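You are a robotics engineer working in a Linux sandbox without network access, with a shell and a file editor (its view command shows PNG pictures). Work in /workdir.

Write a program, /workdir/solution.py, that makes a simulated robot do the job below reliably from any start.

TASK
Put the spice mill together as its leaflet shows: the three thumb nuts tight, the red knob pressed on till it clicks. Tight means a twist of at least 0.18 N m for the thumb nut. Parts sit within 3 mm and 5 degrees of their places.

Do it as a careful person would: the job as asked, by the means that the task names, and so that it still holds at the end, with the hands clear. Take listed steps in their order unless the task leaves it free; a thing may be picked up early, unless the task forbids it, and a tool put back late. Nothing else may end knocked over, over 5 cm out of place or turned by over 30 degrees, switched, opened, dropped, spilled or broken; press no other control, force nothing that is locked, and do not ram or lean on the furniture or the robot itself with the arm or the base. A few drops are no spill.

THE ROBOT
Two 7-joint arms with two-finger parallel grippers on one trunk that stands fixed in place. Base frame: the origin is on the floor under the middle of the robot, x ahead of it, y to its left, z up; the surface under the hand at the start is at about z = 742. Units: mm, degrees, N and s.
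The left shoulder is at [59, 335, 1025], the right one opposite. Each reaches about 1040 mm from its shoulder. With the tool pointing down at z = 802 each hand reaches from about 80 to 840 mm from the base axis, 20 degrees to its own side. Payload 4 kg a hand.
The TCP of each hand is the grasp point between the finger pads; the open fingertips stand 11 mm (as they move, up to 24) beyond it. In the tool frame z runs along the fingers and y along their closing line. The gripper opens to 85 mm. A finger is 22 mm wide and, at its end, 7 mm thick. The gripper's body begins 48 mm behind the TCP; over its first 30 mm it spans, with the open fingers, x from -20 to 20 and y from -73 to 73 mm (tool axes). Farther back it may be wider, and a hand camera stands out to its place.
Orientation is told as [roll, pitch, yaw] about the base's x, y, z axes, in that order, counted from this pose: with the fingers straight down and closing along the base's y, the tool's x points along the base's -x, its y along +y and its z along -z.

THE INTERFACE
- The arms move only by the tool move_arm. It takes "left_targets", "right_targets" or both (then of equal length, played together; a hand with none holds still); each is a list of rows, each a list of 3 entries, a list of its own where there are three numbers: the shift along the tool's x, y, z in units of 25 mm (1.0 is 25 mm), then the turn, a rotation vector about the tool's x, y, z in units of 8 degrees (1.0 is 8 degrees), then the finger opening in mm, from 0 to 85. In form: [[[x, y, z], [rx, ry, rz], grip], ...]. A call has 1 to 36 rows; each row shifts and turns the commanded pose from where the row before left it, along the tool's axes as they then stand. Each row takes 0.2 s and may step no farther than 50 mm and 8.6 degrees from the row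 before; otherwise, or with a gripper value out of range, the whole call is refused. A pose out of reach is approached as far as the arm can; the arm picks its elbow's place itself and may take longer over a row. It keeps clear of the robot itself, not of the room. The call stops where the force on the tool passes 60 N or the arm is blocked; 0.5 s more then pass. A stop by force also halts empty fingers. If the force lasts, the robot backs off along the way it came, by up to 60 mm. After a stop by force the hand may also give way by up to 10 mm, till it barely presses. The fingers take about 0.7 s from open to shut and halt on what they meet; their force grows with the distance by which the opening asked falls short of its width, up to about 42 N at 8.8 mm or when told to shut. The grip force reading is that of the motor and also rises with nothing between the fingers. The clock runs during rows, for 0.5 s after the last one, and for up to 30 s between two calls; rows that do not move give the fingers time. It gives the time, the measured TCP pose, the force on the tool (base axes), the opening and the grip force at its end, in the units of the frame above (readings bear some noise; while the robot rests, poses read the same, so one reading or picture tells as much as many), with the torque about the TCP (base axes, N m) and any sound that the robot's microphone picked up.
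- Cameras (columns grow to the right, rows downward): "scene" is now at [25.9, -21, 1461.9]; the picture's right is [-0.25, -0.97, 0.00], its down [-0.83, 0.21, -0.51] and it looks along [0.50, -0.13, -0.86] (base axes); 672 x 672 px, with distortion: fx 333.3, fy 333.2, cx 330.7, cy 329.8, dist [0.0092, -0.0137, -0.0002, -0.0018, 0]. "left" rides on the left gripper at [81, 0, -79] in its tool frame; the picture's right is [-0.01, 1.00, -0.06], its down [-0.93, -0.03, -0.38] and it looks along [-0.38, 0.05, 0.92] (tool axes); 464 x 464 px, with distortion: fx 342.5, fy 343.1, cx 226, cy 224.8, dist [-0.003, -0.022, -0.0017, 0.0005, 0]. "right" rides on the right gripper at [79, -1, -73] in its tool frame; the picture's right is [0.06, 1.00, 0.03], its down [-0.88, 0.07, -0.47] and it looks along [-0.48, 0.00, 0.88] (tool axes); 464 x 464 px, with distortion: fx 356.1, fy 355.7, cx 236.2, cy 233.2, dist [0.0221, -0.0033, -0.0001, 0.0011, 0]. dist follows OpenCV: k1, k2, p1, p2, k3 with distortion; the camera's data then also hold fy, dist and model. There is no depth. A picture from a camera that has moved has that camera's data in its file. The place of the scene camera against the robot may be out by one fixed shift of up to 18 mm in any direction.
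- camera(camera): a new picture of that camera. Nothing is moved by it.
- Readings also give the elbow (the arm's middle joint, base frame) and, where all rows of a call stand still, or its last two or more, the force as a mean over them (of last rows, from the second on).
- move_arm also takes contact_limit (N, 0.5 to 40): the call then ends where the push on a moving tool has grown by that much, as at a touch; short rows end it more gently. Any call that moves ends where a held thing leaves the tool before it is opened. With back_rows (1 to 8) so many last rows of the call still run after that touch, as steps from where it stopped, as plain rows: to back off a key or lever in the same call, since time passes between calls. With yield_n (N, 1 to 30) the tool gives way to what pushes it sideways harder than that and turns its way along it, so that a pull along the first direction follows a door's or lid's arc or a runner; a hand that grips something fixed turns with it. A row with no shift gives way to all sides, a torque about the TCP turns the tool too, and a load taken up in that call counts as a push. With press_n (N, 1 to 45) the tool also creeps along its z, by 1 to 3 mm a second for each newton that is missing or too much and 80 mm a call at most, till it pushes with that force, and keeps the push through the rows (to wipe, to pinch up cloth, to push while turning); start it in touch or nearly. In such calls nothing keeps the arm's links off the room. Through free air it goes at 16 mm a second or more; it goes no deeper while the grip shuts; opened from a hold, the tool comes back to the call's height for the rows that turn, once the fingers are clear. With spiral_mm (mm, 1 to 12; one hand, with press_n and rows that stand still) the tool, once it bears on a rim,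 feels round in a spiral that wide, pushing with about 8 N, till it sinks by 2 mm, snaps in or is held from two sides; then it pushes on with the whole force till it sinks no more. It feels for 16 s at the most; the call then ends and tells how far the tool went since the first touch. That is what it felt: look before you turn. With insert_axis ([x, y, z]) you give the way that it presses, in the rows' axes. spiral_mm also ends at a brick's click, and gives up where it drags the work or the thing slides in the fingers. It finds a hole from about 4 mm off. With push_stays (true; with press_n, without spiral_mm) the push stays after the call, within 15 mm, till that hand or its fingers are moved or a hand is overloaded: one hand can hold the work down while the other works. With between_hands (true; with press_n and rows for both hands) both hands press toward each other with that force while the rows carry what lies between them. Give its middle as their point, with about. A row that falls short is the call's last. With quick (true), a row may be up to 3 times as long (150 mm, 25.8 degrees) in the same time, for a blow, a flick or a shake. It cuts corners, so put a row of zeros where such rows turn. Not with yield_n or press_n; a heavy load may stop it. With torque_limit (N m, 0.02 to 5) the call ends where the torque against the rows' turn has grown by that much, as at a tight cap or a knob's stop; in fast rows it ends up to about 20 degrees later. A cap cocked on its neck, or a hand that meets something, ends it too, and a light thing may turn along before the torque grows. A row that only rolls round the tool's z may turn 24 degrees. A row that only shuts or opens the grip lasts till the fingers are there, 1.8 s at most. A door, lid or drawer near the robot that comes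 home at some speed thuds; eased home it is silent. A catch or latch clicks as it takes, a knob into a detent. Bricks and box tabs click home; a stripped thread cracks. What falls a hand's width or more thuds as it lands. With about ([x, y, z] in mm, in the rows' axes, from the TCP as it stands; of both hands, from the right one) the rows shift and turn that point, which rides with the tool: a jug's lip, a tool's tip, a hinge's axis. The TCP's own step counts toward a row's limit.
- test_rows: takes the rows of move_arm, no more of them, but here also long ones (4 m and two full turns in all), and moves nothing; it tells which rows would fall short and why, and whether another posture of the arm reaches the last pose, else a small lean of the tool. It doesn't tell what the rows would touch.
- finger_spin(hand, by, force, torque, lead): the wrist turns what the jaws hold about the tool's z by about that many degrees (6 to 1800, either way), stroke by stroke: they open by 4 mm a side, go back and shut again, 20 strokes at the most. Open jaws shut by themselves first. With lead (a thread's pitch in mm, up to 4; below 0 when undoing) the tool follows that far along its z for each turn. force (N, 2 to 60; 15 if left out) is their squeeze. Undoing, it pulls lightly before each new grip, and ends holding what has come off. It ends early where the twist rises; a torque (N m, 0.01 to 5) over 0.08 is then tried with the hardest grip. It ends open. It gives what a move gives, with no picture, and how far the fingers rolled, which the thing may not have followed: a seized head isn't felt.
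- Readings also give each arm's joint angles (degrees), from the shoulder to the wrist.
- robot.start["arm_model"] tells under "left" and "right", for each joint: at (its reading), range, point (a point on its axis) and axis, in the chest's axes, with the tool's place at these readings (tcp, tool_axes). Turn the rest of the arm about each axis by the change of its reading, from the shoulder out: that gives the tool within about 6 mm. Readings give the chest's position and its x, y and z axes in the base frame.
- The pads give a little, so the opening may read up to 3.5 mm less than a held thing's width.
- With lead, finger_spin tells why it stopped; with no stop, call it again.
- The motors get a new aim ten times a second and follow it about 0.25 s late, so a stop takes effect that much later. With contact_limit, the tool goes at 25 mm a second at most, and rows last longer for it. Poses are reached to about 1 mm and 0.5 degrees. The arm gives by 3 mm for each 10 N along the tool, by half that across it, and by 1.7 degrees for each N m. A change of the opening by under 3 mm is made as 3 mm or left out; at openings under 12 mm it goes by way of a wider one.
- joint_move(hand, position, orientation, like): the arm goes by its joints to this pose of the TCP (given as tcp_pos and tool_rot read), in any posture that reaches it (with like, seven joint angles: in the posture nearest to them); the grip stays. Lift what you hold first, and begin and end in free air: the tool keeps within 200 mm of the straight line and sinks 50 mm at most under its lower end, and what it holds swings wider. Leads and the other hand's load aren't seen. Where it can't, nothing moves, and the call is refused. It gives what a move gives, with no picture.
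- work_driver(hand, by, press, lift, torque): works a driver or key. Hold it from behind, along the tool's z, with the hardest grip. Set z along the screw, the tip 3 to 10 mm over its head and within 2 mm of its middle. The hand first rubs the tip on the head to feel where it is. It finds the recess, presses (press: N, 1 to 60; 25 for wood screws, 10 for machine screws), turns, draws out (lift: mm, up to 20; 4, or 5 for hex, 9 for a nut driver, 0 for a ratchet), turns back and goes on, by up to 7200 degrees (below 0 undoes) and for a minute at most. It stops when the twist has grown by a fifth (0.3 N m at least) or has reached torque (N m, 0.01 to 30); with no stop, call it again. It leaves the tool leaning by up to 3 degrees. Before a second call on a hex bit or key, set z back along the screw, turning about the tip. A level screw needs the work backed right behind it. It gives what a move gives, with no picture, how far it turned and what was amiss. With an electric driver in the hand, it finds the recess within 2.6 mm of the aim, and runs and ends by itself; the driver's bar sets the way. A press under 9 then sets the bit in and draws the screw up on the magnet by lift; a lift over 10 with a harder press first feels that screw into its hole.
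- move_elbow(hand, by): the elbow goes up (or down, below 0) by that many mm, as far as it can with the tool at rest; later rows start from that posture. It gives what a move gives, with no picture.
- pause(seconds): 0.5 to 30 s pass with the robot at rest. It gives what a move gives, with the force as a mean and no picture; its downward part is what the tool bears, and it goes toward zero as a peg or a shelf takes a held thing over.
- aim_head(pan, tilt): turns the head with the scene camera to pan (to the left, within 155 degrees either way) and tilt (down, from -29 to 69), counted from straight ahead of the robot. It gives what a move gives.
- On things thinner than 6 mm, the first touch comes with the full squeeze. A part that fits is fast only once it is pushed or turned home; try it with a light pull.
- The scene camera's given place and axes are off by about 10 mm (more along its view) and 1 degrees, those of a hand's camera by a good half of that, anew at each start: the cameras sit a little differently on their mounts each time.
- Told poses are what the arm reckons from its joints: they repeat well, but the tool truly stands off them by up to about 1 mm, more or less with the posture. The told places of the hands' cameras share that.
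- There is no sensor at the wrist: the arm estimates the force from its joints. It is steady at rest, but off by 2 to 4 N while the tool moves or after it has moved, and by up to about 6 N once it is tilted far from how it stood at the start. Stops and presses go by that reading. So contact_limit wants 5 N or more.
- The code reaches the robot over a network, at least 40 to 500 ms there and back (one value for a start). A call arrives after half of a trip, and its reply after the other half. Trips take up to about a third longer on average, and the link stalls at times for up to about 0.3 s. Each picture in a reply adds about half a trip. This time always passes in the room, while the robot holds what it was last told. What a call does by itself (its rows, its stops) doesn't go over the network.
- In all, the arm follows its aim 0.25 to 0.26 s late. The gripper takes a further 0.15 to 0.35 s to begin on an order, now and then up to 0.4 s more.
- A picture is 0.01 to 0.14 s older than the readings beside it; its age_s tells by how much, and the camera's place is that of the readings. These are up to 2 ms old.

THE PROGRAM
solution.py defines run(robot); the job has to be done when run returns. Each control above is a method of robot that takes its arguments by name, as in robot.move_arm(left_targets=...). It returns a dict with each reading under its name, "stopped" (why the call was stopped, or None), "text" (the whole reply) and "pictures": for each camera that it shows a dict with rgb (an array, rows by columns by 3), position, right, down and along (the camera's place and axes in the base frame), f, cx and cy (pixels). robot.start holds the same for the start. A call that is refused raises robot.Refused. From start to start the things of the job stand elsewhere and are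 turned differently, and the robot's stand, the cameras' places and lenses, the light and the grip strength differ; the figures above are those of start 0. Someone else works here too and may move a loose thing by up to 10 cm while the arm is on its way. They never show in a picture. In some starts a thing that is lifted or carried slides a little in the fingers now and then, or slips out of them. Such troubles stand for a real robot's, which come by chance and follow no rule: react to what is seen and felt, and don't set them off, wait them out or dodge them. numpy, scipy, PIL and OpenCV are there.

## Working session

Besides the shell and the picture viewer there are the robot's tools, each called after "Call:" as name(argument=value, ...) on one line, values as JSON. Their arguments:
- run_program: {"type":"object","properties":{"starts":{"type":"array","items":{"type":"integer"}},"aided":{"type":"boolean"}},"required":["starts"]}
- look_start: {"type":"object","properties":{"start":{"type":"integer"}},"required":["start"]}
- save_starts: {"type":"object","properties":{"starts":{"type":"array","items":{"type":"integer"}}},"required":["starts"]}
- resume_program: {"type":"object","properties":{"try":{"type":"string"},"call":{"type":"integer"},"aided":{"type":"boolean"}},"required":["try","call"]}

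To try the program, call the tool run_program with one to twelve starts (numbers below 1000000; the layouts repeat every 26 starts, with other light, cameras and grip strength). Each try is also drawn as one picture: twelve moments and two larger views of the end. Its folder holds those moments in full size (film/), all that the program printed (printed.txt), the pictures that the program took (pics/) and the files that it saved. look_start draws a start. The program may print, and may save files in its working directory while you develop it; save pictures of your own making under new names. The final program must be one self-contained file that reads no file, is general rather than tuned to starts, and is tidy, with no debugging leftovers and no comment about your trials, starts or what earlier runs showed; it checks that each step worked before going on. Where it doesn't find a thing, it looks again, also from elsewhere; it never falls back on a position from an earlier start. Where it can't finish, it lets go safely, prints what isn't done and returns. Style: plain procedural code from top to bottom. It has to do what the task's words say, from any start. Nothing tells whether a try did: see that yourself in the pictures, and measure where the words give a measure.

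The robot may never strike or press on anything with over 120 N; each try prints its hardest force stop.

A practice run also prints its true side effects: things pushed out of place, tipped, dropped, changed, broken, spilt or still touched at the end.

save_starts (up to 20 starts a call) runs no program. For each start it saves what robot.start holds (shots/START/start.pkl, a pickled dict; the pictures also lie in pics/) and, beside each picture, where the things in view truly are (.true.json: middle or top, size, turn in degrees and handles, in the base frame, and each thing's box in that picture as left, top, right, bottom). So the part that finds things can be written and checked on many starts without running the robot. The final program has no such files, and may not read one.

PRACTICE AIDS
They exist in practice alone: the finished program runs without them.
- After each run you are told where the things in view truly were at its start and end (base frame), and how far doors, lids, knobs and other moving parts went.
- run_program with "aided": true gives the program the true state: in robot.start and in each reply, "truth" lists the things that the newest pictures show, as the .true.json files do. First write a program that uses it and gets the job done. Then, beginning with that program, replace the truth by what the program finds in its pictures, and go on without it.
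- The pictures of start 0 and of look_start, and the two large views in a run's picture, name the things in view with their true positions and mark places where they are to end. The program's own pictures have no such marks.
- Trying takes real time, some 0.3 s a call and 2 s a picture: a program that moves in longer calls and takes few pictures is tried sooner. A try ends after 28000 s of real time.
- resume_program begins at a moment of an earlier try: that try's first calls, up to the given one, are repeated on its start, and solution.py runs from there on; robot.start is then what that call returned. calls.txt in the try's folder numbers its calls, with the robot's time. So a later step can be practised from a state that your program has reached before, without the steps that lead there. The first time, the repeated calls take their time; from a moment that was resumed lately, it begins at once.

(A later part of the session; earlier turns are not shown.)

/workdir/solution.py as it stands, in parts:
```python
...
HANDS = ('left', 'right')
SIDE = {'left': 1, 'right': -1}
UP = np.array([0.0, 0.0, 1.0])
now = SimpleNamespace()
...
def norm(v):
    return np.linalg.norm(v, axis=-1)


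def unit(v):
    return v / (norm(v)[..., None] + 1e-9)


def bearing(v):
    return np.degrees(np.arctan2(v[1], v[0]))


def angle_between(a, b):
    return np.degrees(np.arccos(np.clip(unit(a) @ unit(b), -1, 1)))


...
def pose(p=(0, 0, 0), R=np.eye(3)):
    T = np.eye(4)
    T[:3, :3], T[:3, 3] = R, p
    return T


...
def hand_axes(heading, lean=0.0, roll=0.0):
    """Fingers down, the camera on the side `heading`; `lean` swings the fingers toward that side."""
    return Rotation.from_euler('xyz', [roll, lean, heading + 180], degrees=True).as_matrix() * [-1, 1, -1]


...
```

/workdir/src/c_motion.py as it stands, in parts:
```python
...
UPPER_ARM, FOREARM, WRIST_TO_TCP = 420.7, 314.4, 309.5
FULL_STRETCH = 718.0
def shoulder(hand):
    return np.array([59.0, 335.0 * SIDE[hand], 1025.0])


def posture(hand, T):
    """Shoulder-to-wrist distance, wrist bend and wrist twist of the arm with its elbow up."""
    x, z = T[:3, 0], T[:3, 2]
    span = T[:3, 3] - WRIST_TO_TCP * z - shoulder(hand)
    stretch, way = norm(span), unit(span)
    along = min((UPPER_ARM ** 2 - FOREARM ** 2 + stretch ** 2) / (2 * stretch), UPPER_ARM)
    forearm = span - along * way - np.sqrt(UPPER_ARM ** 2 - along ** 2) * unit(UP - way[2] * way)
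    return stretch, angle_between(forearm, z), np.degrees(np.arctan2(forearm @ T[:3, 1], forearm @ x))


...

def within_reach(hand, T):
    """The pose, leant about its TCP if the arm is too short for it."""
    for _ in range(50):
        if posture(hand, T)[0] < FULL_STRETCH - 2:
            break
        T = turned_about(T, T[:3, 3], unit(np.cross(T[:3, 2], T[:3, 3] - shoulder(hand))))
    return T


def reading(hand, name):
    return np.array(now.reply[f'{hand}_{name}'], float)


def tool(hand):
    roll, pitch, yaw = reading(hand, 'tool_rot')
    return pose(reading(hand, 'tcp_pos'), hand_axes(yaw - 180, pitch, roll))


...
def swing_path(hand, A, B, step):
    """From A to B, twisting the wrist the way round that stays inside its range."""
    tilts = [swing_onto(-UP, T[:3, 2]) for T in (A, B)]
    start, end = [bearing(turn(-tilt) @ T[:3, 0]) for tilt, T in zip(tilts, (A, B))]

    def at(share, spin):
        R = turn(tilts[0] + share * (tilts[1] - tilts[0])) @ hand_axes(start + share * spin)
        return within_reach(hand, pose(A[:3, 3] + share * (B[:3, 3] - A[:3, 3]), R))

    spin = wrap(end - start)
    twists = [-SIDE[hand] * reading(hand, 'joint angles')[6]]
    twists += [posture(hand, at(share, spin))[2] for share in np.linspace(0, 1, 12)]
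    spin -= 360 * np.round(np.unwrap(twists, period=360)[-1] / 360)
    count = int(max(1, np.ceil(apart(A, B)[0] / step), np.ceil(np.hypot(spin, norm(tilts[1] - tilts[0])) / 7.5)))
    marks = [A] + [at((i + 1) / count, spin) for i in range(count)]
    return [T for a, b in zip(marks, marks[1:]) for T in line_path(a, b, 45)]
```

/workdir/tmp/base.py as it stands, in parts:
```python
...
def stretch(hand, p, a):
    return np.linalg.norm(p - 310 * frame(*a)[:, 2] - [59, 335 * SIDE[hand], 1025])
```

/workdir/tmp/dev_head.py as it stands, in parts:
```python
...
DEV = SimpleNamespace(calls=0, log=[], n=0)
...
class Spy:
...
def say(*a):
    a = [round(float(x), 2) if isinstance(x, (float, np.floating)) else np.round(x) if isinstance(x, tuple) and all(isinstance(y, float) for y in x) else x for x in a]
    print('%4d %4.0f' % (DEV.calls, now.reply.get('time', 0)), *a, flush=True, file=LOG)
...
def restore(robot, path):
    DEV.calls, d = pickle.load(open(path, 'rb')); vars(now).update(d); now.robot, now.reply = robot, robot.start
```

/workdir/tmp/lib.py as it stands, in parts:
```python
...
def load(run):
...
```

```bash
cd /workdir && cat src/h_handling.py src/i_steps.py
```

```text
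# ---------------------------------------------------------------- choosing a grip

# Where an upright part is held: the point between the pads, its width there, the lowest height that a
# fingertip may have on it, and the leans of the hand with which it can be fitted, the best first.
GRIPS = {'drawer': ((0, -24, 20), 57.2, 6, (0, -12, 12)),
         'ring': ((0, 0, 13), 39.8, 3.5, (28, 36)),
         'cone': ((0, 0, 26), 19.8, 16, (28, 36)),
         'sleeve': ((0, 0, 28), 15.8, 14, (28, 16, 36)),
         'hopper': ((0, 0, 47), 58.6, 33, (28, 16, 36)),
         'cover': ((0, 0, 15), 28.0, 10, (10, 0)),
         'crank': ((0, 0, 6), 21.6, 1.5, (0, 10, -10)),
         'nut': ((0, 0, 9), 25.6, 3.5, (0,)),
         'knob': ((0, 0, 23.5), 25.6, 14, (0, 12)),
         'body': ((0, 0, 100), 10.0, 80, (28, 36, 20))}
WAISTS = {'drawer': (0, 0, 17), 'ring': (0, 0, 9), 'cone': (0, 0, 4), 'sleeve': (0, 0, 22), 'hopper': (0, 0, 32),
          'cover': (0, 0, 6.5), 'crank': (0, 0, 5), 'nut': (0, 0, 9), 'knob': (0, 0, 23.5)}


def tilt_of(T):
    return angle_between(T[:3, 2], UP)


def grips(kind, T, leans):
    """The ways to take a part that lies at pose T: (tool pose in the part's frame, width, cost)."""
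    point, width, lowest, _ = GRIPS[kind]
    if tilt_of(T) > 20:
        point, lowest = WAISTS[kind], 1.5
    point = apply(sized(T), point)
    if kind in ROUND + ('hopper', 'body'):
        upright = abs(T[2, 2]) > 0.94
        headings = bearing(T[:3, 0]) + np.arange(0, 360, 15) if upright else bearing(T[:3, 2]) + np.array([0, 180])
    else:
        closing = next(T[:3, i] for i in ((0, 2) if kind == 'drawer' else (1, 2)) if abs(T[2, i]) < 0.5)
        headings = bearing(closing) + np.array([90, 270])
    for heading, (rank, lean) in itertools.product(headings, enumerate(leans)):
        R = hand_axes(heading, lean)
        if tilt_of(T) > 20:
            width = np.ptp(SHAPES[kind].solids[0].hull @ (R[:, 1] @ T[:3, :3]))
        bite = min(9.0, (point[2] - now.table - lowest * now.scale - 11 * abs(R[2, 0])) / -R[2, 2])
        at = pose(point - (fingertip(width * now.scale) - bite) * R[:, 2], R)
        ears_hidden = 3 * (R[:, 1] @ T[:3, 1]) ** 2 if kind == 'hopper' else 0
        if bite > 0:
            yield inverse(T) @ at, width * now.scale, 0.3 * rank + max(0, 3 - bite) / 2 + ears_hidden


def hand_cost(hand, T, opening, maps):
    """What speaks against this pose of the hand, reached from above; infinite if it cannot be taken."""
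    cost = strain(hand, T) + strain(hand, shifted(T, 70 * UP))
    if np.isinf(cost):
        return cost
    points = apply(T, hand_points(round(opening)))
    close, wide = (headroom(heights, points) for heights in maps)
    if close < 0.5:
        return np.inf
    cost += 4 * sum(who == hand and apart(T, at)[0] < 120 and apart(T, at)[1] < 20 for who, at in now.failed)
    return cost / 2 + np.clip(-wide / 4, 0, 1.5) + np.clip(-headroom(now.clutter, points) / 2, 0, 20)


def best_move(thing, T, goals, leans, work_cost=lambda hand, at: 0):
    """The cheapest way for one hand to carry a part from pose T to one of the goals, or None."""
    maps = [height_map(besides(thing), margin) for margin in (2, 8)]
    takes = [(-cost - (16 - spare) / 8 - hand_cost(hand, T @ grip, min(85, width + spare), maps), hand, grip, width, spare)
             for hand in HANDS for grip, width, cost in grips(thing.kind, T, leans) for spare in (16, 8)]
    best, lowest = None, np.inf
    for merit, hand, grip, width, spare in best_first(takes):
        for goal in goals if -merit < lowest else []:
            cost = work_cost(hand, goal @ grip) - merit
            cost += hand_cost(hand, goal @ grip, width + 8, maps) if cost < lowest else 0
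            if cost < lowest:
                lowest = cost
                best = SimpleNamespace(hand=hand, grip=grip, width=width, spare=spare, goal=goal, cost=cost)
    return best


# ---------------------------------------------------------------- taking and putting down

def move_body_to(T):
    now.body.pose = T
    for thing in now.things:
        if thing.seat is not None:
            thing.pose = None if T is None else T @ thing.seat


def ease(hand, T, step=2.5, limit=6.0):
    """Go to a pose slowly. Tells whether it was reached; a touch counts once it comes twice at the same place."""
    for _ in range(6):
        before = tool(hand)
        if not straight(hand, T, step, contact_limit=limit):
            break
        if apart(before, tool(hand))[0] < 1.2:
            break
        step = 1.0
    return apart(T, tool(hand))[0] < 2


def take(thing, move):
    """Look at the part closely, grip it and lift it a little. Notes how it sits in the hand as `move.held`."""
    hand, kind, others = move.hand, thing.kind, besides(thing)
    make_way_for(hand)
    now.grip[hand] = 85.0
    travel(hand, shifted(thing.pose @ move.grip, 70 * UP))
    views = [snap(hand)]
    score, T = home_in(kind, thing.pose, views, others, reach=5)
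    if score < 0.7 * FOUND[kind]:
        lose(thing)
        raise Setback(f'the {kind} is no longer where it was')
    set_grip(hand, move.width + move.spare)
    straight(hand, shifted(T @ move.grip, 25 * UP), rest=2)
    views.append(snap(hand))
    yaw = 0.01 if kind in ROUND and abs(T[2, 2]) > 0.94 else 3
    score, T = refine(kind, T, views, others, (3, 3, 0.5, 0.01, 0.01, yaw))
    thing.pose = T
    if not ease(hand, T @ move.grip):
        raise Setback(f'the fingers met something beside the {kind}')
    settle(hand, T @ move.grip)
    set_grip(hand, max(0, move.width - 12))
    now.carried, move.held = thing, inverse(tool(hand)) @ T
    check_hold(thing, move)
    straight(hand, shifted(now.aim[hand], 30 * UP), 8, rest=2)
    measure_hold(thing, move)


def check_hold(thing, move):
    if not -5 < reading(move.hand, 'opening') - move.width < 3:
        raise Setback(f'the {thing.kind} is not in the fingers')


def measure_hold(thing, move):
    check_hold(thing, move)
    view = snap(move.hand)
    T = view.tool @ move.held
    yaw = 0.01 if thing.kind in ROUND and abs(T[2, 2]) > 0.94 else 2
    score, T = refine(thing.kind, T, [view], [], (1, 1, 0.1, 0.1, 0.1, yaw))
    move.held = inverse(view.tool) @ T


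def carry(thing, move, T):
    travel(move.hand, T @ inverse(move.held), apply(sized(move.held), SHAPES[thing.kind].edges[:, :3]), 20)
    check_hold(thing, move)


def let_go(thing, move, T):
    set_grip(move.hand, move.width + 8)
    now.carried, thing.pose = None, T
    straight(move.hand, shifted(now.aim[move.hand], 45 * UP), 10)


def free_spots(thing, avoid):
    """Places on the bare table with room for the part, the handiest first."""
    taken = (height_map(besides(thing), 0) + height_map([now.body], 25) + now.clutter + avoid) > 0
    room = cv2.distanceTransform(np.uint8(~taken), cv2.DIST_L2, 3) * CELL - SHAPES[thing.kind].radius * now.scale
    reach = np.maximum(*(norm(MAP - shoulder(hand)[:2]) for hand in HANDS))
    merit = (np.minimum(room, 50) / 20 - norm(MAP - thing.pose[:2, 3]) / 250 - np.clip(reach - 650, 0, 100) / 100
             - np.maximum(0, 440 - MAP[..., 0]) / 40)
    merit[(room < 18) | (abs(MAP[..., 0] - 560) > 190) | (abs(MAP[..., 1]) > 480)] = -np.inf
    for _ in range(40):
        cell = np.unravel_index(merit.argmax(), merit.shape)
        if np.isfinite(merit[cell]):
            yield MAP[cell]
        merit[norm(MAP - MAP[cell]) < 50] = -np.inf


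def righted(thing):
    """Axes to set the part down with: upright, or failing that turned as far toward upright as a hand can."""
    R = thing.pose[:3, :3]
    swing, tilt = swing_onto(R[:, 2], UP), tilt_of(thing.pose)
    axes = [unit(swing)] if tilt < 170 else [R @ turn(yaw * UP)[:, 0] for yaw in range(0, 360, 45)]
    for angle in [tilt] + [angle for angle in (105, 90, 55) if angle < tilt - 5]:
        yield [turn(yaw * UP) @ turn(angle * axis) @ R for axis in axes for yaw in range(0, 360, 15)]


def plan_shift(thing, usable, avoid):
    """A move that puts the part on a free spot, if possible so that `usable` holds for its new pose."""
    leans = (0, 15, 30, 45, -15) if tilt_of(thing.pose) < 20 else (40, 50, -30, -40, 60, 0)
    for choosy, all_axes in itertools.product((True, False), righted(thing)):
        for spot in itertools.islice(free_spots(thing, avoid), 40 if choosy else 6):
            goals = [shifted(on_table(thing.kind, R, spot), 0.5 * UP) for R in all_axes]
            if choosy:
                goals = [goal for goal in goals if tilt_of(goal) < 5]
                alike = thing.kind in ROUND
                goals = (goals if any(map(usable, goals[:1])) else []) if alike else list(filter(usable, goals))
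            move = goals and best_move(thing, thing.pose, goals, leans)
            if move:
                return move
    return None


def set_down(thing, move):
    carry(thing, move, shifted(move.goal, 25 * UP))
    measure_hold(thing, move)
    ease(move.hand, move.goal @ inverse(move.held), 2)
    let_go(thing, move, move.goal)


def shift(thing, usable=lambda T: True, avoid=0):
    """Put a part elsewhere on the table, or else a neighbour that keeps the hand from it."""
    loose = [other for other in besides(now.body) if other.seat is None]
    for other in sorted(loose, key=lambda other: norm(other.pose[:3, 3] - thing.pose[:3, 3]))[:4]:
        around = 0 if other is thing else norm(MAP - thing.pose[:2, 3]) < 130
        move = plan_shift(other, usable if other is thing else lambda T: True, avoid + around)
        if move:
            take(other, move)
            return set_down(other, move)
    raise GiveUp(f'no hand can get at the {thing.kind}')


def fetch(kind, places, work_cost=lambda hand, at: 0):
    """Pick up such a part with a grip that can take it to one of the places (body frame)."""
    def direct(thing, T):
        return tilt_of(T) < 20 and best_move(thing, T, now.body.pose @ places, GRIPS[kind][3], work_cost)

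    for _ in range(6):
        for thing in now.things:
            if thing.pose is None and thing.kind in ('body', kind):
                find_again(thing)
        loose = [thing for thing in now.things if thing.kind == kind and thing.seat is None]
        moves = [(-move.cost, thing, move) for thing in loose if (move := direct(thing, thing.pose))]
        if moves:
            _, thing, move = best_first(moves)[0]
            move.place = inverse(now.body.pose) @ move.goal
            take(thing, move)
            return thing, move
        shift(loose[0], functools.partial(direct, loose[0]), drawer_lane(now.body.pose) * (kind == 'drawer'))
    raise GiveUp(f'the {kind} cannot be held the way it has to go on')


# ---------------------------------------------------------------- the leaflet's steps

ANY_YAW = range(0, 360, 15)
PITCH, TIGHT = 1.0, 0.3


def on_mill(x, y, z, yaw=0):
    return pose(np.multiply((x, y, z), now.scale), turn(yaw * UP))


def drawer_lane(body):
    """The cells of the map over which the drawer and the hand come to the slot."""
    lane = box(-55, 55, -175, -60, 0, 0).hull
    return fill_hull(np.zeros(MAP.shape[:2], np.uint8), cells(apply(sized(body), lane)))


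def tool_for(move, rise=0.0):
    """The tool's pose with the held part this much over its place on the mill."""
    return shifted(now.body.pose @ move.place @ inverse(move.held), rise * UP)


def measure_body(views, thing, move):
    """Find the body anew in pictures taken with the part in the hand."""
    hiding = besides(now.body, thing) + [SimpleNamespace(kind=thing.kind, pose=view.tool @ move.held) for view in views]
    score, T = refine('body', now.body.pose, views, hiding, (3, 3, 1, 0.01, 0.01, 2), (8, 5, 3, 2, 2))
    if score < 0.7 * FOUND['body']:
        lose(now.body)
        raise Setback('the body is no longer where it was')
    move_body_to(T)


def bring_over(thing, move, pin_top):
    """Hold the part just over the pin that it goes on, having measured both with the same camera."""
    rise = pin_top * now.scale - move.place[2, 3]
    back = -unit(tool_for(move)[:3, 0] * [1, 1, 0])
    carry(thing, move, shifted(now.body.pose @ move.place, (rise + 45) * UP + 25 * back))
    views = [snap(move.hand)]
    straight(move.hand, tool_for(move, rise + 40))
    straight(move.hand, tool_for(move, rise + 8), 8, rest=3)
    measure_hold(thing, move)
    measure_body(views + [snap(move.hand)], thing, move)
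    settle(move.hand, tool_for(move, rise + 3), move.held[:3, 3], 0.25)


def height_left(move):
    return (tool(move.hand) - tool_for(move))[2, 3]


def lower(thing, move, enough):
    """Let the part down till it is no more than `enough` over its place, feeling for the hole if it sticks."""
    for _ in range(4):
        ease(move.hand, tool_for(move), 2.5 if height_left(move) > 30 else 1.2)
        check_hold(thing, move)
        if height_left(move) < enough:
            return
        play(move.hand, [], rest=3, press_n=8, spiral_mm=3, insert_axis=(-now.aim[move.hand][2, :3]).tolist())
        move.place = shifted(move.place, ((tool(move.hand) - tool_for(move))[:3, 3] * [1, 1, 0]) @ now.body.pose[:3, :3])
    raise Setback(f'the {thing.kind} does not go on')


def leave(thing, move, seat):
    thing.seat = seat
    let_go(thing, move, now.body.pose @ seat)


def stack(kind, height, drop, yaws=ANY_YAW):
    """Thread a part on the spindle and let it go `drop` over its seat."""
    thing, move = fetch(kind, [on_mill(0, 0, height + drop, yaw) for yaw in yaws])
    bring_over(thing, move, SPINDLE_TOP)
    lower(thing, move, 2.0)
    leave(thing, move, on_mill(0, 0, height, bearing(move.place[:3, 0])))


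def rolled(T, angle):
    return moved_by(T, (0, 0, 0, 0, 0, angle))


def rolling(T, start, end):
    return [rolled(T, angle) for angle in np.linspace(start, end, int(abs(end - start) / 23.5) + 2)[1:]]


def nut_gap(thing, hand):
    """How far the nut between the open fingers still stands over its seat."""
    views, seat = [snap(hand)], now.body.pose @ thing.seat
    _, rise = slide([sight(views[0], 'nut', shifted(seat, 3 * UP), besides(thing))], np.outer(np.arange(-4, 5, 0.3), UP))
    score, T = refine('nut', shifted(seat, 3 * UP + rise), views, besides(thing), (0.1, 0.1, 2, 0.01, 0.01, 0.01), (3, 2, 2))
    return (T - seat)[2, 3]


def screw_on(x, height, stud_top, swing):
    """Set a thumb nut on its stud, run it down in strokes of the wrist, and tighten it."""
    def work_cost(hand, at):
        beside_hopper = x != 0 and abs(at[:3, 0] @ now.body.pose[:3, 0]) < 0.99
        return np.inf if beside_hopper else max(strain(hand, rolled(at, angle)) for angle in (-swing, swing))

    thing, move = fetch('nut', [on_mill(x, 0, height, yaw) for yaw in ANY_YAW], work_cost)
    hand = move.hand
    bring_over(thing, move, stud_top)
    lower(thing, move, 9.0)
    thing.seat, width, gap = on_mill(x, 0, height), float(reading(hand, 'opening')), height_left(move)
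    say('contact', gap)
    straight(hand, tool_for(move, gap - 0.7), 1)
    at = now.aim[hand]
    play(hand, rolling(at, 0, swing) + [None, width + 8] + rolling(at, swing, 0), rest=2)
    for _ in range(12):
        gap = nut_gap(thing, hand)
        say('gap', gap)
        straight(hand, tool_for(move, max(gap, 0)), 2)
        strokes = min(6, int((gap - 0.8) / PITCH * 180 / swing))
        if strokes < 1:
            break
        at = now.aim[hand]
        stroke = [None, width - 2, *rolling(at, -swing, swing), None, width + 8]
        play(hand, rolling(at, 0, -swing) + (stroke + rolling(at, swing, -swing)) * (strokes - 1) + stroke + rolling(at, swing, 0), rest=2)
    for _ in range(16):
        straight(hand, rolled(tool_for(move, 0.5), -swing))
        now.reply = now.robot.finger_spin(hand=hand, by=2 * swing, lead=PITCH, torque=TIGHT)
        now.aim[hand], now.grip[hand] = tool(hand), float(reading(hand, 'opening'))
        if 'twist' in now.reply['text'] or now.reply['stopped']:
            say({k: v for k, v in now.reply.items() if not k.startswith(('left', 'right', 'text', 'truth', 'chest', 'head'))})
            break
    straight(hand, tool_for(move, 0.5), rest=2)
    say('end gap', nut_gap(thing, hand))
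    now.dev = thing, move
    checkpoint('tight%d' % x)
    leave(thing, move, thing.seat)
```

```bash
cd /workdir && cat tmp/dev_head.py tmp/exp1.py tmp/exp2.py tmp/exp3.py tmp/lib.py; ls runs
```

```text
import time, pickle, os, traceback
np.set_printoptions(precision=2, suppress=True, linewidth=200, legacy='1.25')
DEV = SimpleNamespace(calls=0, log=[], n=0)
LOG = open('log.txt', 'a')
class Spy:
    def __init__(self, robot):
        self._r = robot; self.start = robot.start; self.Refused = robot.Refused
    def __getattr__(self, name):
        def call(**kw):
            r = getattr(self._r, name)(**kw); DEV.calls += 1
            if name != 'camera':
                extra = {k: v for k, v in kw.items() if not k.endswith('_targets')}
                lines = [l for l in r['text'].split('\n') if l.strip() and not l.startswith(('time', 'left_', 'right_', 'chest', 'head', 'left joints', 'right joints'))]
                if r.get('stopped') or lines or name != 'move_arm':
                    h = kw.get('hand') or ('left' if 'left_targets' in kw else 'right')
                    say('   >', name, extra, ' | '.join(lines)[:420], r.get(h + '_force'))
            return r
        return call
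def say(*a):
    a = [round(float(x), 2) if isinstance(x, (float, np.floating)) else np.round(x) if isinstance(x, tuple) and all(isinstance(y, float) for y in x) else x for x in a]
    print('%4d %4.0f' % (DEV.calls, now.reply.get('time', 0)), *a, flush=True, file=LOG)
def draw(view, seens, N=None, gamma=.7):
    im = (255 * (view.rgb[:, :, ::-1] / 255.).clip(0, 1) ** gamma).astype(np.uint8)
    P = np.vstack([s.pixels for s in seens])
    if N is None or not len(P): M = np.array([[1., 0, 0], [0, 1, 0]]); N = 232
    else:
        lo, hi = P.min(0), P.max(0); c = (lo + hi) / 2; r = (hi - lo).max() * .6 + 8
        M = np.array([[N / r, 0, N - c[0] * N / r], [0, N / r, N - c[1] * N / r]])
    im = cv2.warpAffine(im, M, (2 * N, 2 * N), flags=cv2.INTER_CUBIC)
    for s, col in zip(seens, [(255, 255, 0), (0, 255, 0), (255, 0, 255), (0, 0, 255)] * 9):
        for q in s.pixels @ M[:, :2].T + M[:, 2]: cv2.circle(im, (int(round(q[0])), int(round(q[1]))), 1, col, -1)
    return im
_refine = refine
def refine(kind, T, views, others, *a, **k):
    import sys
    score, F = _refine(kind, T, views, others, *a, **k)
    who = sys._getframe(1).f_code.co_name
    if who == 'home_in': who = sys._getframe(2).f_code.co_name
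    if who not in ('search', '<listcomp>') and views:
        DEV.n += 1
        say('  fit', DEV.n, who, kind, '%.2f' % score, middle(kind, F) - middle(kind, T), turn_vector(F[:3, :3] @ T[:3, :3].T))
        cv2.imwrite('f%03d_%s_%s.jpg' % (DEV.n, who, kind), draw(views[-1], [sight(views[-1], kind, F, others)], None if kind == 'body' else 160))
    return score, F
def checkpoint(name):
    d = {k: v for k, v in vars(now).items() if k not in ('robot', 'reply')}
    pickle.dump((DEV.calls, d), open('cp_%s.pkl' % name, 'wb')); say('checkpoint', name)
def restore(robot, path):
    DEV.calls, d = pickle.load(open(path, 'rb')); vars(now).update(d); now.robot, now.reply = robot, robot.start

def begin(robot):
    now.robot, now.reply, now.carried = robot, robot.start, None
    now.aim = {hand: tool(hand) for hand in HANDS}
    now.grip = {hand: 85.0 for hand in HANDS}
    now.told_mount = {hand: inverse(tool(hand)) @ camera_pose(robot.start['pictures'][hand]) for hand in HANDS}
    now.mount = dict(now.told_mount)
    now.wood = {hand: [] for hand in HANDS}
    now.scale, now.table = 1.0, 742.0
    now.clutter = np.zeros(MAP.shape[:2], np.float32)
    now.things = [SimpleNamespace(kind=kind, pose=None, seat=None) for kind in ('body',) + PARTS]
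    now.body = now.things[0]

def run(robot):
    begin(Spy(robot))
    say(os.getcwd(), os.path.exists('/workdir/src/a_head.py'), os.listdir('.')[:20])
    t=time.time()
    take_stock()
    say(now.scale, now.table, time.time()-t, time.process_time())
    for th in now.things:
        say(th.kind, None if th.pose is None else (middle(th.kind, th.pose), round(bearing(th.pose[:3,0]))))
    cv2.imwrite('clutter.png', np.maximum(now.clutter, height_map(besides(), 0)).clip(0,255).astype(np.uint8).T[::-1, ::-1])
    checkpoint('stock')

def part(kind, i=0):
    return [t for t in now.things if t.kind == kind and t.seat is None][i]

def st(tag, hand, home):
    T = tool(hand)
    say(tag, T[:3, 3] - home[:3, 3], turn_vector(T[:3, :3] @ home[:3, :3].T), 'F', reading(hand, 'force'), 'open', reading(hand, 'opening'))

def after(thing, move):
    v = [snap(move.hand)]
    straight(move.hand, shifted(now.aim[move.hand], 50 * UP), 15, rest=2)
    set_grip(move.hand, 85)
    v.append(snap(move.hand))
    sc, T = refine(thing.kind, thing.pose, v, besides(thing), (1, 1, 3, .5, .5, 1))
    say('seat', thing.kind, (inverse(now.body.pose) @ T)[:3, 3] / now.scale)

def stack(kind, x, z, top, gap, yaws=range(0, 360, 15)):
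    th = part(kind)
    places = [seat(x, 0, z, yaw) for yaw in yaws]
    mv = best_move(th, th.pose, [now.body.pose @ p for p in places], GRIPS[kind][3], gap)
    place = inverse(now.body.pose) @ mv.goal
    say(kind, mv.hand, mv.cost, mv.spare, posture(mv.hand, th.pose @ mv.grip), posture(mv.hand, mv.goal @ mv.grip))
    take(th, mv)
    home = bring_over(th, mv, place, top)
    st('over', mv.hand, home)
    ok = ease(mv.hand, shifted(home, gap * UP), 2.5, 7)
    st('down %s' % ok, mv.hand, home)
    for k in range(3):
        if ok: break
        snap(mv.hand)
        play(mv.hand, [], rest=3, press_n=8, spiral_mm=3, insert_axis=(-now.aim[mv.hand][2, :3]).tolist())
        st('spiral', mv.hand, home)
        ok = ease(mv.hand, shifted(home, gap * UP), 2.5, 7)
        st('down %s' % ok, mv.hand, home)
    snap(mv.hand)
    th.seat = place
    let_go(th, mv, now.body.pose @ place)
    after(th, mv)
    checkpoint(kind)

def drawer():
    th = part('drawer')
    place = seat(0, -6.8, LEDGE)
    half = seat(0, -45, LEDGE + 1.5)
    mv = best_move(th, th.pose, [now.body.pose @ half], GRIPS['drawer'][3])
    say('drawer', mv.hand, mv.cost, mv.spare, posture(mv.hand, th.pose @ mv.grip), posture(mv.hand, mv.goal @ mv.grip))
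    h = mv.hand
    take(th, mv)
    carry(th, mv, now.body.pose @ seat(0, -30, 185))
    v = [snap(h)]
    carry(th, mv, now.body.pose @ seat(0, -105, 75))
    v.append(snap(h))
    measure_hold(th, mv)
    measure_body(v, th, mv)
    straight(h, now.body.pose @ seat(0, -100, 20) @ inverse(mv.held), 10)
    settle(h, now.body.pose @ seat(0, -96, LEDGE + 1.7) @ inverse(mv.held))
    snap(h)
    home = now.body.pose @ half @ inverse(mv.held)
    st('before', h, home)
    ok = ease(h, home)
    st('in %s' % ok, h, home)
    snap(h)
    let_go(th, mv, now.body.pose @ half)
    R = hand_axes(bearing(-now.body.pose[:3, 1]), -20)
    def tip(y, z): return pose(apply(sized(now.body.pose), (0, y, z)) - R @ [-11, 0, fingertip(0) - 3], R)
    straight(h, tip(-115, 70)); set_grip(h, 0)
    straight(h, tip(-112, 25), 8, rest=2)
    snap(h)
    ok = ease(h, tip(-55, 25), 2, 6)
    st('pushed %s' % ok, h, tip(-63.1, 25))
    snap(h)
    straight(h, tip(-75, 25)); straight(h, tip(-75, 120)); set_grip(h, 85)
    th.seat, th.pose = place, now.body.pose @ place
    after(th, mv)
    checkpoint('drawer')


def run(robot):
    restore(Spy(robot), '/workdir/runs/014_start2/cp_hopper.pkl')
    now.failed = []
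    try:
        screw_on(-STUD_X, 66.5, STUD_TOP, 35)
        screw_on(STUD_X, 66.5, STUD_TOP, 35)
        checkpoint('nuts')
        stack('cover', 111.5, 1)
        checkpoint('cover')
        stack('crank', 131.5, 0.5, [0])
        checkpoint('crank')
        screw_on(0, 141, SPINDLE_TOP, 58)
        checkpoint('top')
    except Exception:
        say(traceback.format_exc())
import os
os.environ['OMP_NUM_THREADS']='1'; os.environ['OPENBLAS_NUM_THREADS']='1'
import glob, pickle, sys, time
sys.path.insert(0,'/workdir/tmp')
from mont import mont
for _f in sorted(glob.glob('/workdir/src/*.py')):
    exec(compile(open(_f).read(), _f, 'exec'))
np.set_printoptions(precision=2, suppress=True, linewidth=200)
CEN={'body':(0,-10,77),'drawer':(0,-8,17),'ring':(0,0,9),'cone':(0,0,15),'sleeve':(0,0,20),'hopper':(0,0,27.5),'cover':(0,0,9.5),'crank':(39.5,0,11),'nut':(0,0,7),'knob':(0,0,16.7)}
def load(run):
    d=pickle.load(open(run+'/data.pkl','rb'))
    now.mount={}; V=[]; now.wood={h:[] for h in HANDS}
    for e in d['views']:
        if e['hand'] not in now.mount or e['tag']=='fingers': now.mount[e['hand']]=inverse(e['tool'])@camera_pose(e['pic'])
    now.told_mount=dict(now.mount)
    for e in d['views']:
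        v=make_view(e['hand'],e['pic'],e['opening']); v.tag=e['tag']; V.append(v)
    bt=[t for t in d['truth'] if t['name'].endswith('body')][0]
    s=sum(bt['size'])/(180+130+154)
    T=[]
    for t in d['truth']:
        k=t['name'].split()[-1]
        if k in CEN:
            R=turn((0,0,t['yaw']))
            T.append(SimpleNamespace(kind=k,pose=pose(np.array(t['centre'])-s*R@CEN[k],R),centre=np.array(t['centre'])))
    return V,T,s,bt['foot_top_z'][0]
def draw(view,seens,N=None,gamma=.7):
    im=(255*(view.rgb[:,:,::-1]/255.).clip(0,1)**gamma).astype(np.uint8)
    P=np.vstack([s.pixels for s in seens])
    if N is None: M=np.array([[1.,0,0],[0,1,0]]); N=232
    else:
        lo,hi=P.min(0),P.max(0); c=(lo+hi)/2; r=(hi-lo).max()*.55+5
        M=np.array([[N/r,0,N-c[0]*N/r],[0,N/r,N-c[1]*N/r]])
    im=cv2.warpAffine(im,M,(2*N,2*N),flags=cv2.INTER_CUBIC)
    for s,col in zip(seens,[(255,255,0),(0,255,0),(255,0,255),(0,0,255)]*9):
        for q in s.pixels@M[:,:2].T+M[:,2]: cv2.circle(im,(int(round(q[0])),int(round(q[1]))),1,col,-1)
    return im
RUNS=sorted(glob.glob('/workdir/runs/011_*'))
OLD=sorted(glob.glob('/workdir/runs/009_*')+glob.glob('/workdir/runs/010_*'))
def calibrated(run):
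    V,T,s,z=load(run); now.scale=s; now.table=z
    FV=[]
    for h in HANDS:
        F=[v for v in V if v.hand==h and v.tag=='survey']+[v for v in V if v.hand==h and v.tag=='fingers'][:2]
        sc,sh=slide([sighting(v,finger_shape(v.opening),inverse(now.mount[h])) for v in (F[-3:] if len(F)>5 else F[-1:])],grid(13,1.3,18))
        m0=now.mount[h]; m=shifted(m0,-sh@F[-1].tool[:3,:3])
        x=fit([(v,finger_shape(v.opening),None) for v in F],lambda x:[inverse(moved_by(m,x))]*len(F),[5,5,5,.1,.1,.1],(5,4,3,2,2))
        now.mount[h]=moved_by(m,x); FV+=F[-4:]
    mf=dict(now.mount); now.mf=mf
    B=[v for v in V if v.tag=='body']
    b=[t for t in T if t.kind=='body'][0]; b.pose[2,3]=z
    def state(x):
        return {h:moved_by(mf[h],x[6*i:6*i+6]) for i,h in enumerate(HANDS)}, moved_by(b.pose,[*x[12:15],0,0,x[15]]), s+x[16]/100
    def placings(x):
        m,P,sc=state(x)
        return [inverse(shifted(v.tool,x[17+3*i:20+3*i])@m[v.hand])@sized(P,sc) for i,v in enumerate(B)]+[inverse(m[v.hand]) for v in FV]
    x=fit([(v,SHAPES['body'],[]) for v in B]+[(v,finger_shape(v.opening),None) for v in FV],placings,[5,5,5,1,1,1]*2+[9,9,9,9,9]+[.3]*24,(8,6,4,3,2,2))
    now.mount,b.pose,now.scale=state(x); now.table=b.pose[2,3]
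    return V,T
002_start0
003_start0
005_start0
006_start11
006_start2
007_start0
008_start0
009_start1
010_start2
010_start4
010_start5
010_start7
010_start8
010_start9
011_start10
011_start11
011_start12
011_start26
011_start29
011_start6
012_start2
012_start4
013_start2
014_start2
015_start2
016_start2
017_start2
018_start2
019_start2
```

```bash
cd /workdir && cat runs/018_start2/log.txt | cut -c1-330 | tail -50; echo; cat runs/019_start2/log.txt | cut -c1-600 | tail -20; cat tmp/exp4.py; ls runs/018_start2 | head -30; ls shots 2>/dev/null
```

```text
 222  419   fit 1 take nut 0.42 [-0.27  0.18 -0.04] [ 0. -0.  0.]
 225  423   fit 2 take nut 0.42 [-0.12 -0.36 -0.29] [0. 0. 0.]
 229  430   fit 3 measure_hold nut 0.23 [-0.01 -0.3  -0.  ] [ 0. -0.  0.]
 230  430    > move_arm {} right hand out of reach, approached as far as the arm can: row 4 (row 4: joint 1 at its end (1 is at the shoulder); short by 20.0 mm and 5.0 degrees) [0.2, -0.8, -1.1]
 230  433 Traceback (most recent call last):
  File "solution.py", line 1349, in run
    screw_on(-STUD_X, 66.5, STUD_TOP, 35)
    ~~~~~~~~^^^^^^^^^^^^^^^^^^^^^^^^^^^^^
  File "solution.py", line 1266, in screw_on
    bring_over(thing, move, stud_top)
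    ~~~~~~~~~~^^^^^^^^^^^^^^^^^^^^^^^
  File "solution.py", line 1204, in bring_over
    carry(thing, move, shifted(now.body.pose @ move.place, (rise + 45) * UP + 25 * back))
    ~~~~~^^^^^^^^^^^^^^^^^^^^^^^^^^^^^^^^^^^^^^^^^^^^^^^^^^^^^^^^^^^^^^^^^^^^^^^^^^^^^^^^
  File "solution.py", line 1080, in carry
    travel(move.hand, T @ inverse(move.held), apply(sized(move.held), SHAPES[thing.kind].edges[:, :3]), 20)
    ~~~~~~^^^^^^^^^^^^^^^^^^^^^^^^^^^^^^^^^^^^^^^^^^^^^^^^^^^^^^^^^^^^^^^^^^^^^^^^^^^^^^^^^^^^^^^^^^^^^^^^^
  File "solution.py", line 808, in travel
    raise Setback(f'the {hand} hand did not get where it should: {stop}')
<run_path>.Setback: the right hand did not get where it should: out of reach


   0  433 left [  5.2   1.2  35.5 108.7  -0.7  70.3  30.7] [  73.1  334.8 1444.9] [ 331.3  480.1 1029.8] [  0.    0.  179.8] [440.  70. -28.]
   0  433 right [175.3 -79.9  95.3  68.8  78.6  88.6  15.5] [ 473.2 -351.  1105. ] [611.3 -68.3 794.7] [  -0.1    0.2 -100.9] [618.  59.  54.]
   1  433    > move_elbow {'hand': 'right', 'by': 200} right hand out of reach, approached as far as the arm can: row 1 [0.2, -0.8, -1.0]
   1  434 right [175.3 -79.9  95.4  68.8  78.5  88.6  15.6] [ 473.2 -351.  1105. ] [611.4 -68.3 794.9] [  -0.1    0.2 -100.9] [618.  59.  54.]
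   2  434    > move_elbow {'hand': 'right', 'by': 200} right hand out of reach, approached as far as the arm can: row 1 [0.1, -0.8, -0.9]
   2  435 right [175.3 -79.9  95.4  68.8  78.5  88.6  15.6] [ 473.2 -351.  1105. ] [611.4 -68.3 794.8] [  -0.1    0.2 -100.9] [618.  59.  54.]

def run(robot):
    now.robot, now.reply = Spy(robot), robot.start
    for h in HANDS:
        say(h, reading(h,'joint angles'), reading(h,'elbow'), reading(h,'tcp_pos'), reading(h,'tool_rot'), posture(h, tool(h)))
    for k in range(2):
        now.reply = now.robot.move_elbow(hand='right', by=200)
        h='right'
        say(h, reading(h,'joint angles'), reading(h,'elbow'), reading(h,'tcp_pos'), reading(h,'tool_rot'), posture(h, tool(h)))
calls.txt
f001_take_nut.jpg
f002_take_nut.jpg
f003_measure_hold_nut.jpg
film
film.png
log.txt
pics
printed.txt
solution.py
0
1
10
11
12
2
26
260
261
27
28
29
3
4
5
52
53
54
55
6
7
8
9
```

```bash
cd /workdir && python3 -c "
import pickle,glob,numpy as np
np.set_printoptions(precision=3,suppress=True,linewidth=200)
f=sorted(glob.glob('shots/*/start.pkl'))[0]
d=pickle.load(open(f,'rb'))
for h in ('left','right'):
    for k,v in d['arm_model'][h].items(): print(h,k,np.array(v))
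print({k:v for k,v in d.items() if k not in ('pictures','arm_model','text')})
"; head -30 runs/014_start2/calls.txt | cut -c1-200
```

```text
left at [-10.9   26.35 -42.28  78.31  17.56  81.94 149.17]
left range [[-175.  175.]
 [-126.  126.]
 [-175.  175.]
 [   2.  145.]
 [-175.  175.]
 [-117.  117.]
 [-175.  175.]]
left point [[  60.   330.  -128.4]
 [  59.   335.3    0. ]
 [ 149.5  359.2  188.5]
 [ 238.3  371.5  378.9]
 [ 412.7  260.4  351.7]
 [ 502.7  206.6  336.8]
 [ 502.6  206.4  169.4]]
left axis [[ 0.     0.    -1.   ]
 [-0.189  0.982  0.   ]
 [ 0.436  0.084  0.896]
 [ 0.452  0.841 -0.299]
 [ 0.85  -0.507 -0.14 ]
 [ 0.512  0.859  0.   ]
 [ 0.     0.    -1.   ]]
left slides [False False False False False False False]
left tcp [502.7 206.4  27.3]
left tool_axes [[-1. -0. -0.]
 [-0.  1.  0.]
 [ 0.  0. -1.]]
right at [ -5.5   17.15 -39.84  86.55  11.08  80.24 144.99]
right range [[-175.  175.]
 [-126.  126.]
 [-175.  175.]
 [   2.  145.]
 [-175.  175.]
 [-117.  117.]
 [-175.  175.]]
right point [[  60.  -330.  -128.4]
 [  59.5 -335.4    0. ]
 [ 120.6 -347.6  201. ]
 [ 179.  -348.3  403.2]
 [ 344.  -225.4  369.3]
 [ 429.4 -165.4  351.4]
 [ 429.5 -165.3  184. ]]
right axis [[ 0.     0.     1.   ]
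 [ 0.096  0.995  0.   ]
 [-0.294  0.028 -0.956]
 [-0.536  0.823  0.189]
 [-0.808 -0.565  0.169]
 [-0.573  0.82  -0.001]
 [-0.001  0.     1.   ]]
right slides [False False False False False False False]
right tcp [ 429.6 -165.3   41.9]
right tool_axes [[-1.     0.001 -0.001]
 [ 0.001  1.     0.   ]
 [ 0.001  0.    -1.   ]]
{'stopped': None, 'time': 0.0, 'left_tcp_pos': [502.6, 206.6, 1052.2], 'left_tool_rot': [0.0, 0.0, 0.0], 'left_force': [0.0, 0.0, 0.0], 'left_torque': [0.0, 0.0, 0.0], 'left_opening': 85.1, 'left_grip_force': 0.0, 'left_joint angles': [-10.9, 26.4, -42.3, 78.3, 17.6, 81.9, 149.2], 'left_elbow': [238.0, 372.0, 1403.8], 'right_tcp_pos': [429.7, -165.3, 1066.9], 'right_tool_rot': [0.0, -0.1, 0.0], 'right_force': [0.0, 0.0, 0.0], 'right_torque': [0.0, 0.0, 0.0], 'right_opening': 85.1, 'right_grip_force': 0.0, 'right_joint angles': [-5.5, 17.2, -39.8, 86.6, 11.1, 80.2, 145.0], 'right_elbow': [179.0, -348.0, 1427.9], 'chest position': [0.1, -0.0, 1024.8], 'chest axes': [[1.0, 0.0002, 0.0], [-0.0002, 1.0, 0.0], [0.0, 0.0, 1.0]], 'head pan, tilt': [-14.4, 59.2]}
1 6.3 s move_arm
2 12.9 s move_arm
3 13.2 s camera
4 15.2 s move_arm
5 15.5 s camera
6 17.3 s move_arm
7 17.6 s camera
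8 19.2 s move_arm
9 19.5 s camera
10 21.5 s move_arm
11 25.1 s move_arm
12 28.1 s move_arm
13 28.4 s camera
14 30.4 s move_arm
15 30.7 s camera
16 32.5 s move_arm
17 32.8 s camera
18 34.6 s move_arm
19 34.9 s camera
20 36.9 s move_arm
21 40.0 s move_arm
22 42.5 s move_arm
23 42.8 s camera
24 46.0 s move_arm
25 46.3 s camera
26 49.1 s move_arm
27 49.4 s camera
28 52.2 s move_arm
29 52.5 s camera
30 55.7 s move_arm
```

```bash
cd /workdir && python3 - <<'EOF'
import re
p='src/c_motion.py'; s=open(p).read()
old=s[s.index('def posture(hand, T):'):s.index('def within_reach')]
new='''def stretch(hand, T):
    """From the shoulder to the wrist."""
    return T[:3, 3] - WRIST_TO_TCP * T[:3, 2] - shoulder(hand)


def posture(hand, T):
    """The joint angles at which the arm takes this pose with its elbow up."""
    span = stretch(hand, T)
    length, way = norm(span), unit(span)
    along = min((UPPER_ARM ** 2 - FOREARM ** 2 + length ** 2) / (2 * length), UPPER_ARM)
    upper_arm = along * way + np.sqrt(UPPER_ARM ** 2 - along ** 2) * unit(UP - way[2] * way)
    forearm, ahead = unit(span - upper_arm), unit(span * [1, 1, 0])
    across, fingers = np.array([-ahead[1], ahead[0], 0]), T[:3, 2]
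    under = forearm[2] * ahead - (forearm @ ahead) * UP
    return np.array([-SIDE[hand] * bearing(span), bearing((upper_arm[2], upper_arm @ ahead)), 0,
                     angle_between(upper_arm, forearm), -SIDE[hand] * bearing((fingers @ under, fingers @ across)),
                     angle_between(forearm, fingers), -SIDE[hand] * bearing(forearm @ T[:3, :3])])


def strain(hand, T):
    """Zero for an easy pose, more toward the joints' limits, infinite beyond them."""
    length, (bend, twist) = norm(stretch(hand, T)), abs(posture(hand, T)[5:])
    if not (280 < length < FULL_STRETCH and 16 < bend < 110 and twist < 163):
        return np.inf
    return (max(0, length - 640) / 60 + max(0, 340 - length) / 60 + max(0, 35 - bend) / 15
            + max(0, bend - 95) / 15 + max(0, twist - 110) / 50)


'''
s=s.replace(old,new)
s=s.replace("if posture(hand, T)[0] < FULL_STRETCH - 2:","if norm(stretch(hand, T)) < FULL_STRETCH - 2:")
s=s.replace("""    twists = [-SIDE[hand] * reading(hand, 'joint angles')[6]]
    twists += [posture(hand, at(share, spin))[2] for share in np.linspace(0, 1, 12)]
    spin -= 360 * np.round(np.unwrap(twists, period=360)[-1] / 360)""","""    twists = [reading(hand, 'joint angles')[6]] + [posture(hand, at(share, spin))[6] for share in np.linspace(0, 1, 12)]
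    spin += SIDE[hand] * 360 * np.round(np.unwrap(twists, period=360)[-1] / 360)""")
open(p,'w').write(s)

p='tmp/dev_head.py'; s=open(p).read()
s=s.replace("""            if name != 'camera':
""","""            if name != 'camera':
                h = kw.get('hand') or ('left' if 'left_targets' in kw else 'right')
                T = pose(r[h + '_tcp_pos'], hand_axes(r[h + '_tool_rot'][2] - 180, r[h + '_tool_rot'][1], r[h + '_tool_rot'][0]))
                print(DEV.calls, name, h[0], np.round(r[h + '_tcp_pos']).astype(int), np.round(r[h + '_tool_rot']).astype(int), np.round(r[h + '_joint angles']).astype(int),
                      'off', np.round(r[h + '_joint angles'] - posture(h, T)).astype(int), int(norm(stretch(h, T))), 'open', r[h + '_opening'], 'F', r[h + '_force'], file=JOINTS, flush=True)
""").replace("LOG = open('log.txt', 'a')","LOG = open('log.txt', 'a'); JOINTS = open('joints.txt', 'a')")
open(p,'w').write(s)
EOF
cat > tmp/exp4.py <<'EOF'

def show(h):
    say(h, reading(h,'joint angles'), reading(h,'elbow'), reading(h,'tcp_pos'), reading(h,'tool_rot'), posture(h, tool(h)))
def run(robot):
    restore(Spy(robot), '/workdir/runs/014_start2/cp_hopper.pkl')
    now.failed = []
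    for h in HANDS: show(h)
    h = 'right'
    now.reply = now.robot.move_elbow(hand=h, by=200); show(h)
    for h in HANDS:
        try:
            now.reply = now.robot.joint_move(hand=h, position=list(reading(h,'tcp_pos')), orientation=list(reading(h,'tool_rot')), like=list(posture(h, tool(h)))); show(h)
        except robot.Refused as e: say('refused', e)
    h = 'left'
    for p, R in (((550, 250, 1030), hand_axes(90, 30)), ((450, 50, 1030), hand_axes(-140, 20)), ((650, 300, 1030), hand_axes(120, 0))):
        T = pose(p, R)
        rpy = Rotation.from_matrix(R * [-1, 1, -1]).as_euler('xyz', degrees=True)
        try:
            now.reply = now.robot.joint_move(hand=h, position=list(p), orientation=rpy.tolist(), like=posture(h, T).tolist()); show(h)
        except robot.Refused as e: say('refused', e)
EOF
cat src/*.py tmp/dev_head.py tmp/exp4.py > solution.py
```

```text
(no output)
```

Call:
resume_program(try="014_start2", call=219)

```text
start 2: the program ran to its end; ended at 454 s after 6 calls; force stops 0; side effects: none; picture: runs/020_start2/film.png
truly, at the start (base frame, mm): spice mill body middle [484.0, 118.0, 813.0], turned -4.0 degrees; mill drawer middle [616.0, 307.0, 749.0], turned 81.0 degrees; grinding ring middle [753.0, -245.0, 740.0], turned 74.0 degrees; grinding cone middle [653.0, 95.0, 747.0], turned -151.0 degrees; brass hopper middle [567.0, -223.0, 760.0], turned -172.0 degrees; spindle sleeve middle [825.0, 60.0, 752.0], turned 70.0 degrees; hopper cover middle [706.0, -36.0, 741.0], turned -29.0 degrees; crank middle [732.0, 198.0, 742.0], turned -44.0 degrees; thumb nut middle [607.0, -59.0, 738.0], turned 50.0 degrees; thumb nut middle [640.0, -93.0, 738.0], turned 49.0 degrees; thumb nut middle [516.0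, -84.0, 738.0], turned -39.0 degrees; crank knob middle [714.0, 322.0, 743.0], turned -143.0 degrees
truly, at the end (base frame, mm): spice mill body middle [484.0, 118.0, 813.0], turned -4.0 degrees; mill drawer middle [484.0, 115.0, 757.0], turned -4.0 degrees; grinding ring middle [485.0, 129.0, 806.0], turned 101.0 degrees; grinding cone middle [485.0, 129.0, 813.0], turned -155.0 degrees; brass hopper middle [486.0, 129.0, 826.0], turned 176.0 degrees; spindle sleeve middle [486.0, 129.0, 850.0], turned 5.0 degrees; hopper cover middle [706.0, -36.0, 741.0], turned -29.0 degrees; crank middle [732.0, 198.0, 742.0], turned -44.0 degrees; thumb nut middle [607.0, -59.0, 738.0], turned 50.0 degrees; thumb nut middle [640.0, -93.0, 738.0], turned 49.0 degrees; thumb nut middle [516.0, -84.0, 738.0], turned -39.0 degrees; crank knob middle [714.0, 322.0, 743.0], turned -143.0 degrees; red napkin middle [710.0, 494.0, 755.0], its own corners [[755.0, 587.0, 732.0], [687.0, 523.0, 731.0], [700.0, 380.0, 731.0], [763.0, 535.0, 731.0]], 17% lying open; charcoal basket middle [464.0, -713.0, 756.0], turned -82.0 degrees
```

```bash
cd /workdir && cat $(ls -d runs/* | tail -1)/log.txt | cut -c1-330
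```

```text
 219  409 left [ 13.1  25.7   9.2  99.9 -37.6  60.3 110. ] [ 240.1  293.8 1402.9] [486.4 133.4 948.7] [-0.1 28.  85.9] [  7.38  25.95   0.    99.28  33.62  57.82 105.73]
 219  409 right [ 69.4 -16.6  83.8 109.9  17.2  72.8   8.6] [  30.2 -440.  1430. ] [ 327.8 -479.6 1028.8] [ -0.1  -0.1 179.8] [-28.32   1.42   0.   108.53   0.04  70.19  28.13]
 220  409    > move_elbow {'hand': 'right', 'by': 200} right hand out of reach, approached as far as the arm can: row 1 [1.0, 0.2, 0.1]
 220  411 right [ 62.3  -2.6  91.4 110.    2.7  70.1  27.9] [  65.1 -346.9 1445. ] [ 327.9 -479.8 1028.8] [ -0.1  -0.1 179.7] [-28.34   1.44   0.   108.5    0.04  70.19  28.06]
 221  411    > joint_move {'hand': 'left', 'position': [486.4, 133.4, 948.7], 'orientation': [-0.1, 28.0, 85.9], 'like': [7.3797889335071964, 25.945080403354453, 0.0, 99.27657130236975, 33.61857874233179, 57.81891326092799, 105.73295218767088]}  [-0.3, -2.1, -0.6]
 221  414 left [-19.7  31.6 -39.5  98.5 -10.2  51.1  85.8] [ 261.8  409.9 1384.9] [486.4 133.1 948.6] [-0.1 27.9 85.8] [  7.48  25.97   0.    99.2   33.49  57.84 105.64]
 222  414    > joint_move {'hand': 'right', 'position': [327.9, -479.5, 1028.8], 'orientation': [-0.1, -0.1, 179.7], 'like': [-28.294384517352928, 1.4250754186950398, 0.0, 108.52444919071198, 0.04396372726913505, 70.18571861172467, 28.009248558016044]}  [1.6, 0.5, 0.2]
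 222  419 right [ 59.5  -1.5  89.7 109.9   1.5  70.1  29.3] [  68.  -339.9 1446.1] [ 328.1 -479.7 1029.2] [ -0.1   0.  179.7] [-28.36   1.38   0.   108.5    0.09  70.17  28.09]
 223  419    > joint_move {'hand': 'left', 'position': [550, 250, 1030], 'orientation': [0.0, 30.000000000000018, -90.0], 'like': [26.02575753598867, 34.85175522061179, 0.0, 68.4253906897538, -26.70176622602907, 90.83830988746072, -118.99387714311979]}  [-2.7, 0.0, 1.0]
 223  430 left [  42.4   36.1   32.    70.3   10.7   85.7 -105.7] [ 249.2  166.1 1363. ] [ 549.6  250.1 1029.9] [  0.   29.8 -90.2] [  25.97   34.65    0.     68.7   -26.59   90.56 -118.81]
 224  430    > joint_move {'hand': 'left', 'position': [450, 50, 1030], 'orientation': [0.0, 20.000000000000004, 40.0], 'like': [24.682017443531564, 30.32945448739493, 0.0, 72.02832178866187, 18.040799266001354, 86.66145611398457, 117.80930115147311]}  [1.5, -0.4, 0.7]
 224  442 left [  9.   32.5 -26.6  72.1  -5.3  84.3 107.9] [ 282.   300.9 1381. ] [ 450.5   50.  1030. ] [-0.1 20.1 40.2] [ 24.57  30.31   0.    72.09  18.19  86.55 117.75]
 225  442    > joint_move {'hand': 'left', 'position': [650, 300, 1030], 'orientation': [0.0, 0.0, -59.99999999999999], 'like': [3.389192572379142, 41.29578108166826, 0.0, 48.99165864512859, -0.0, 89.71256032366958, -123.38919257237916]}  [-1.5, -0.4, 0.9]
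 225  454 left [   2.3   41.2   -0.9   49.2    0.4   89.7 -123.1] [ 337.   324.2 1341. ] [ 650.   299.9 1029.3] [ -0.2  -0.1 -59.9] [   3.3    41.41    0.     48.91    0.19   89.79 -123.4 ]
```

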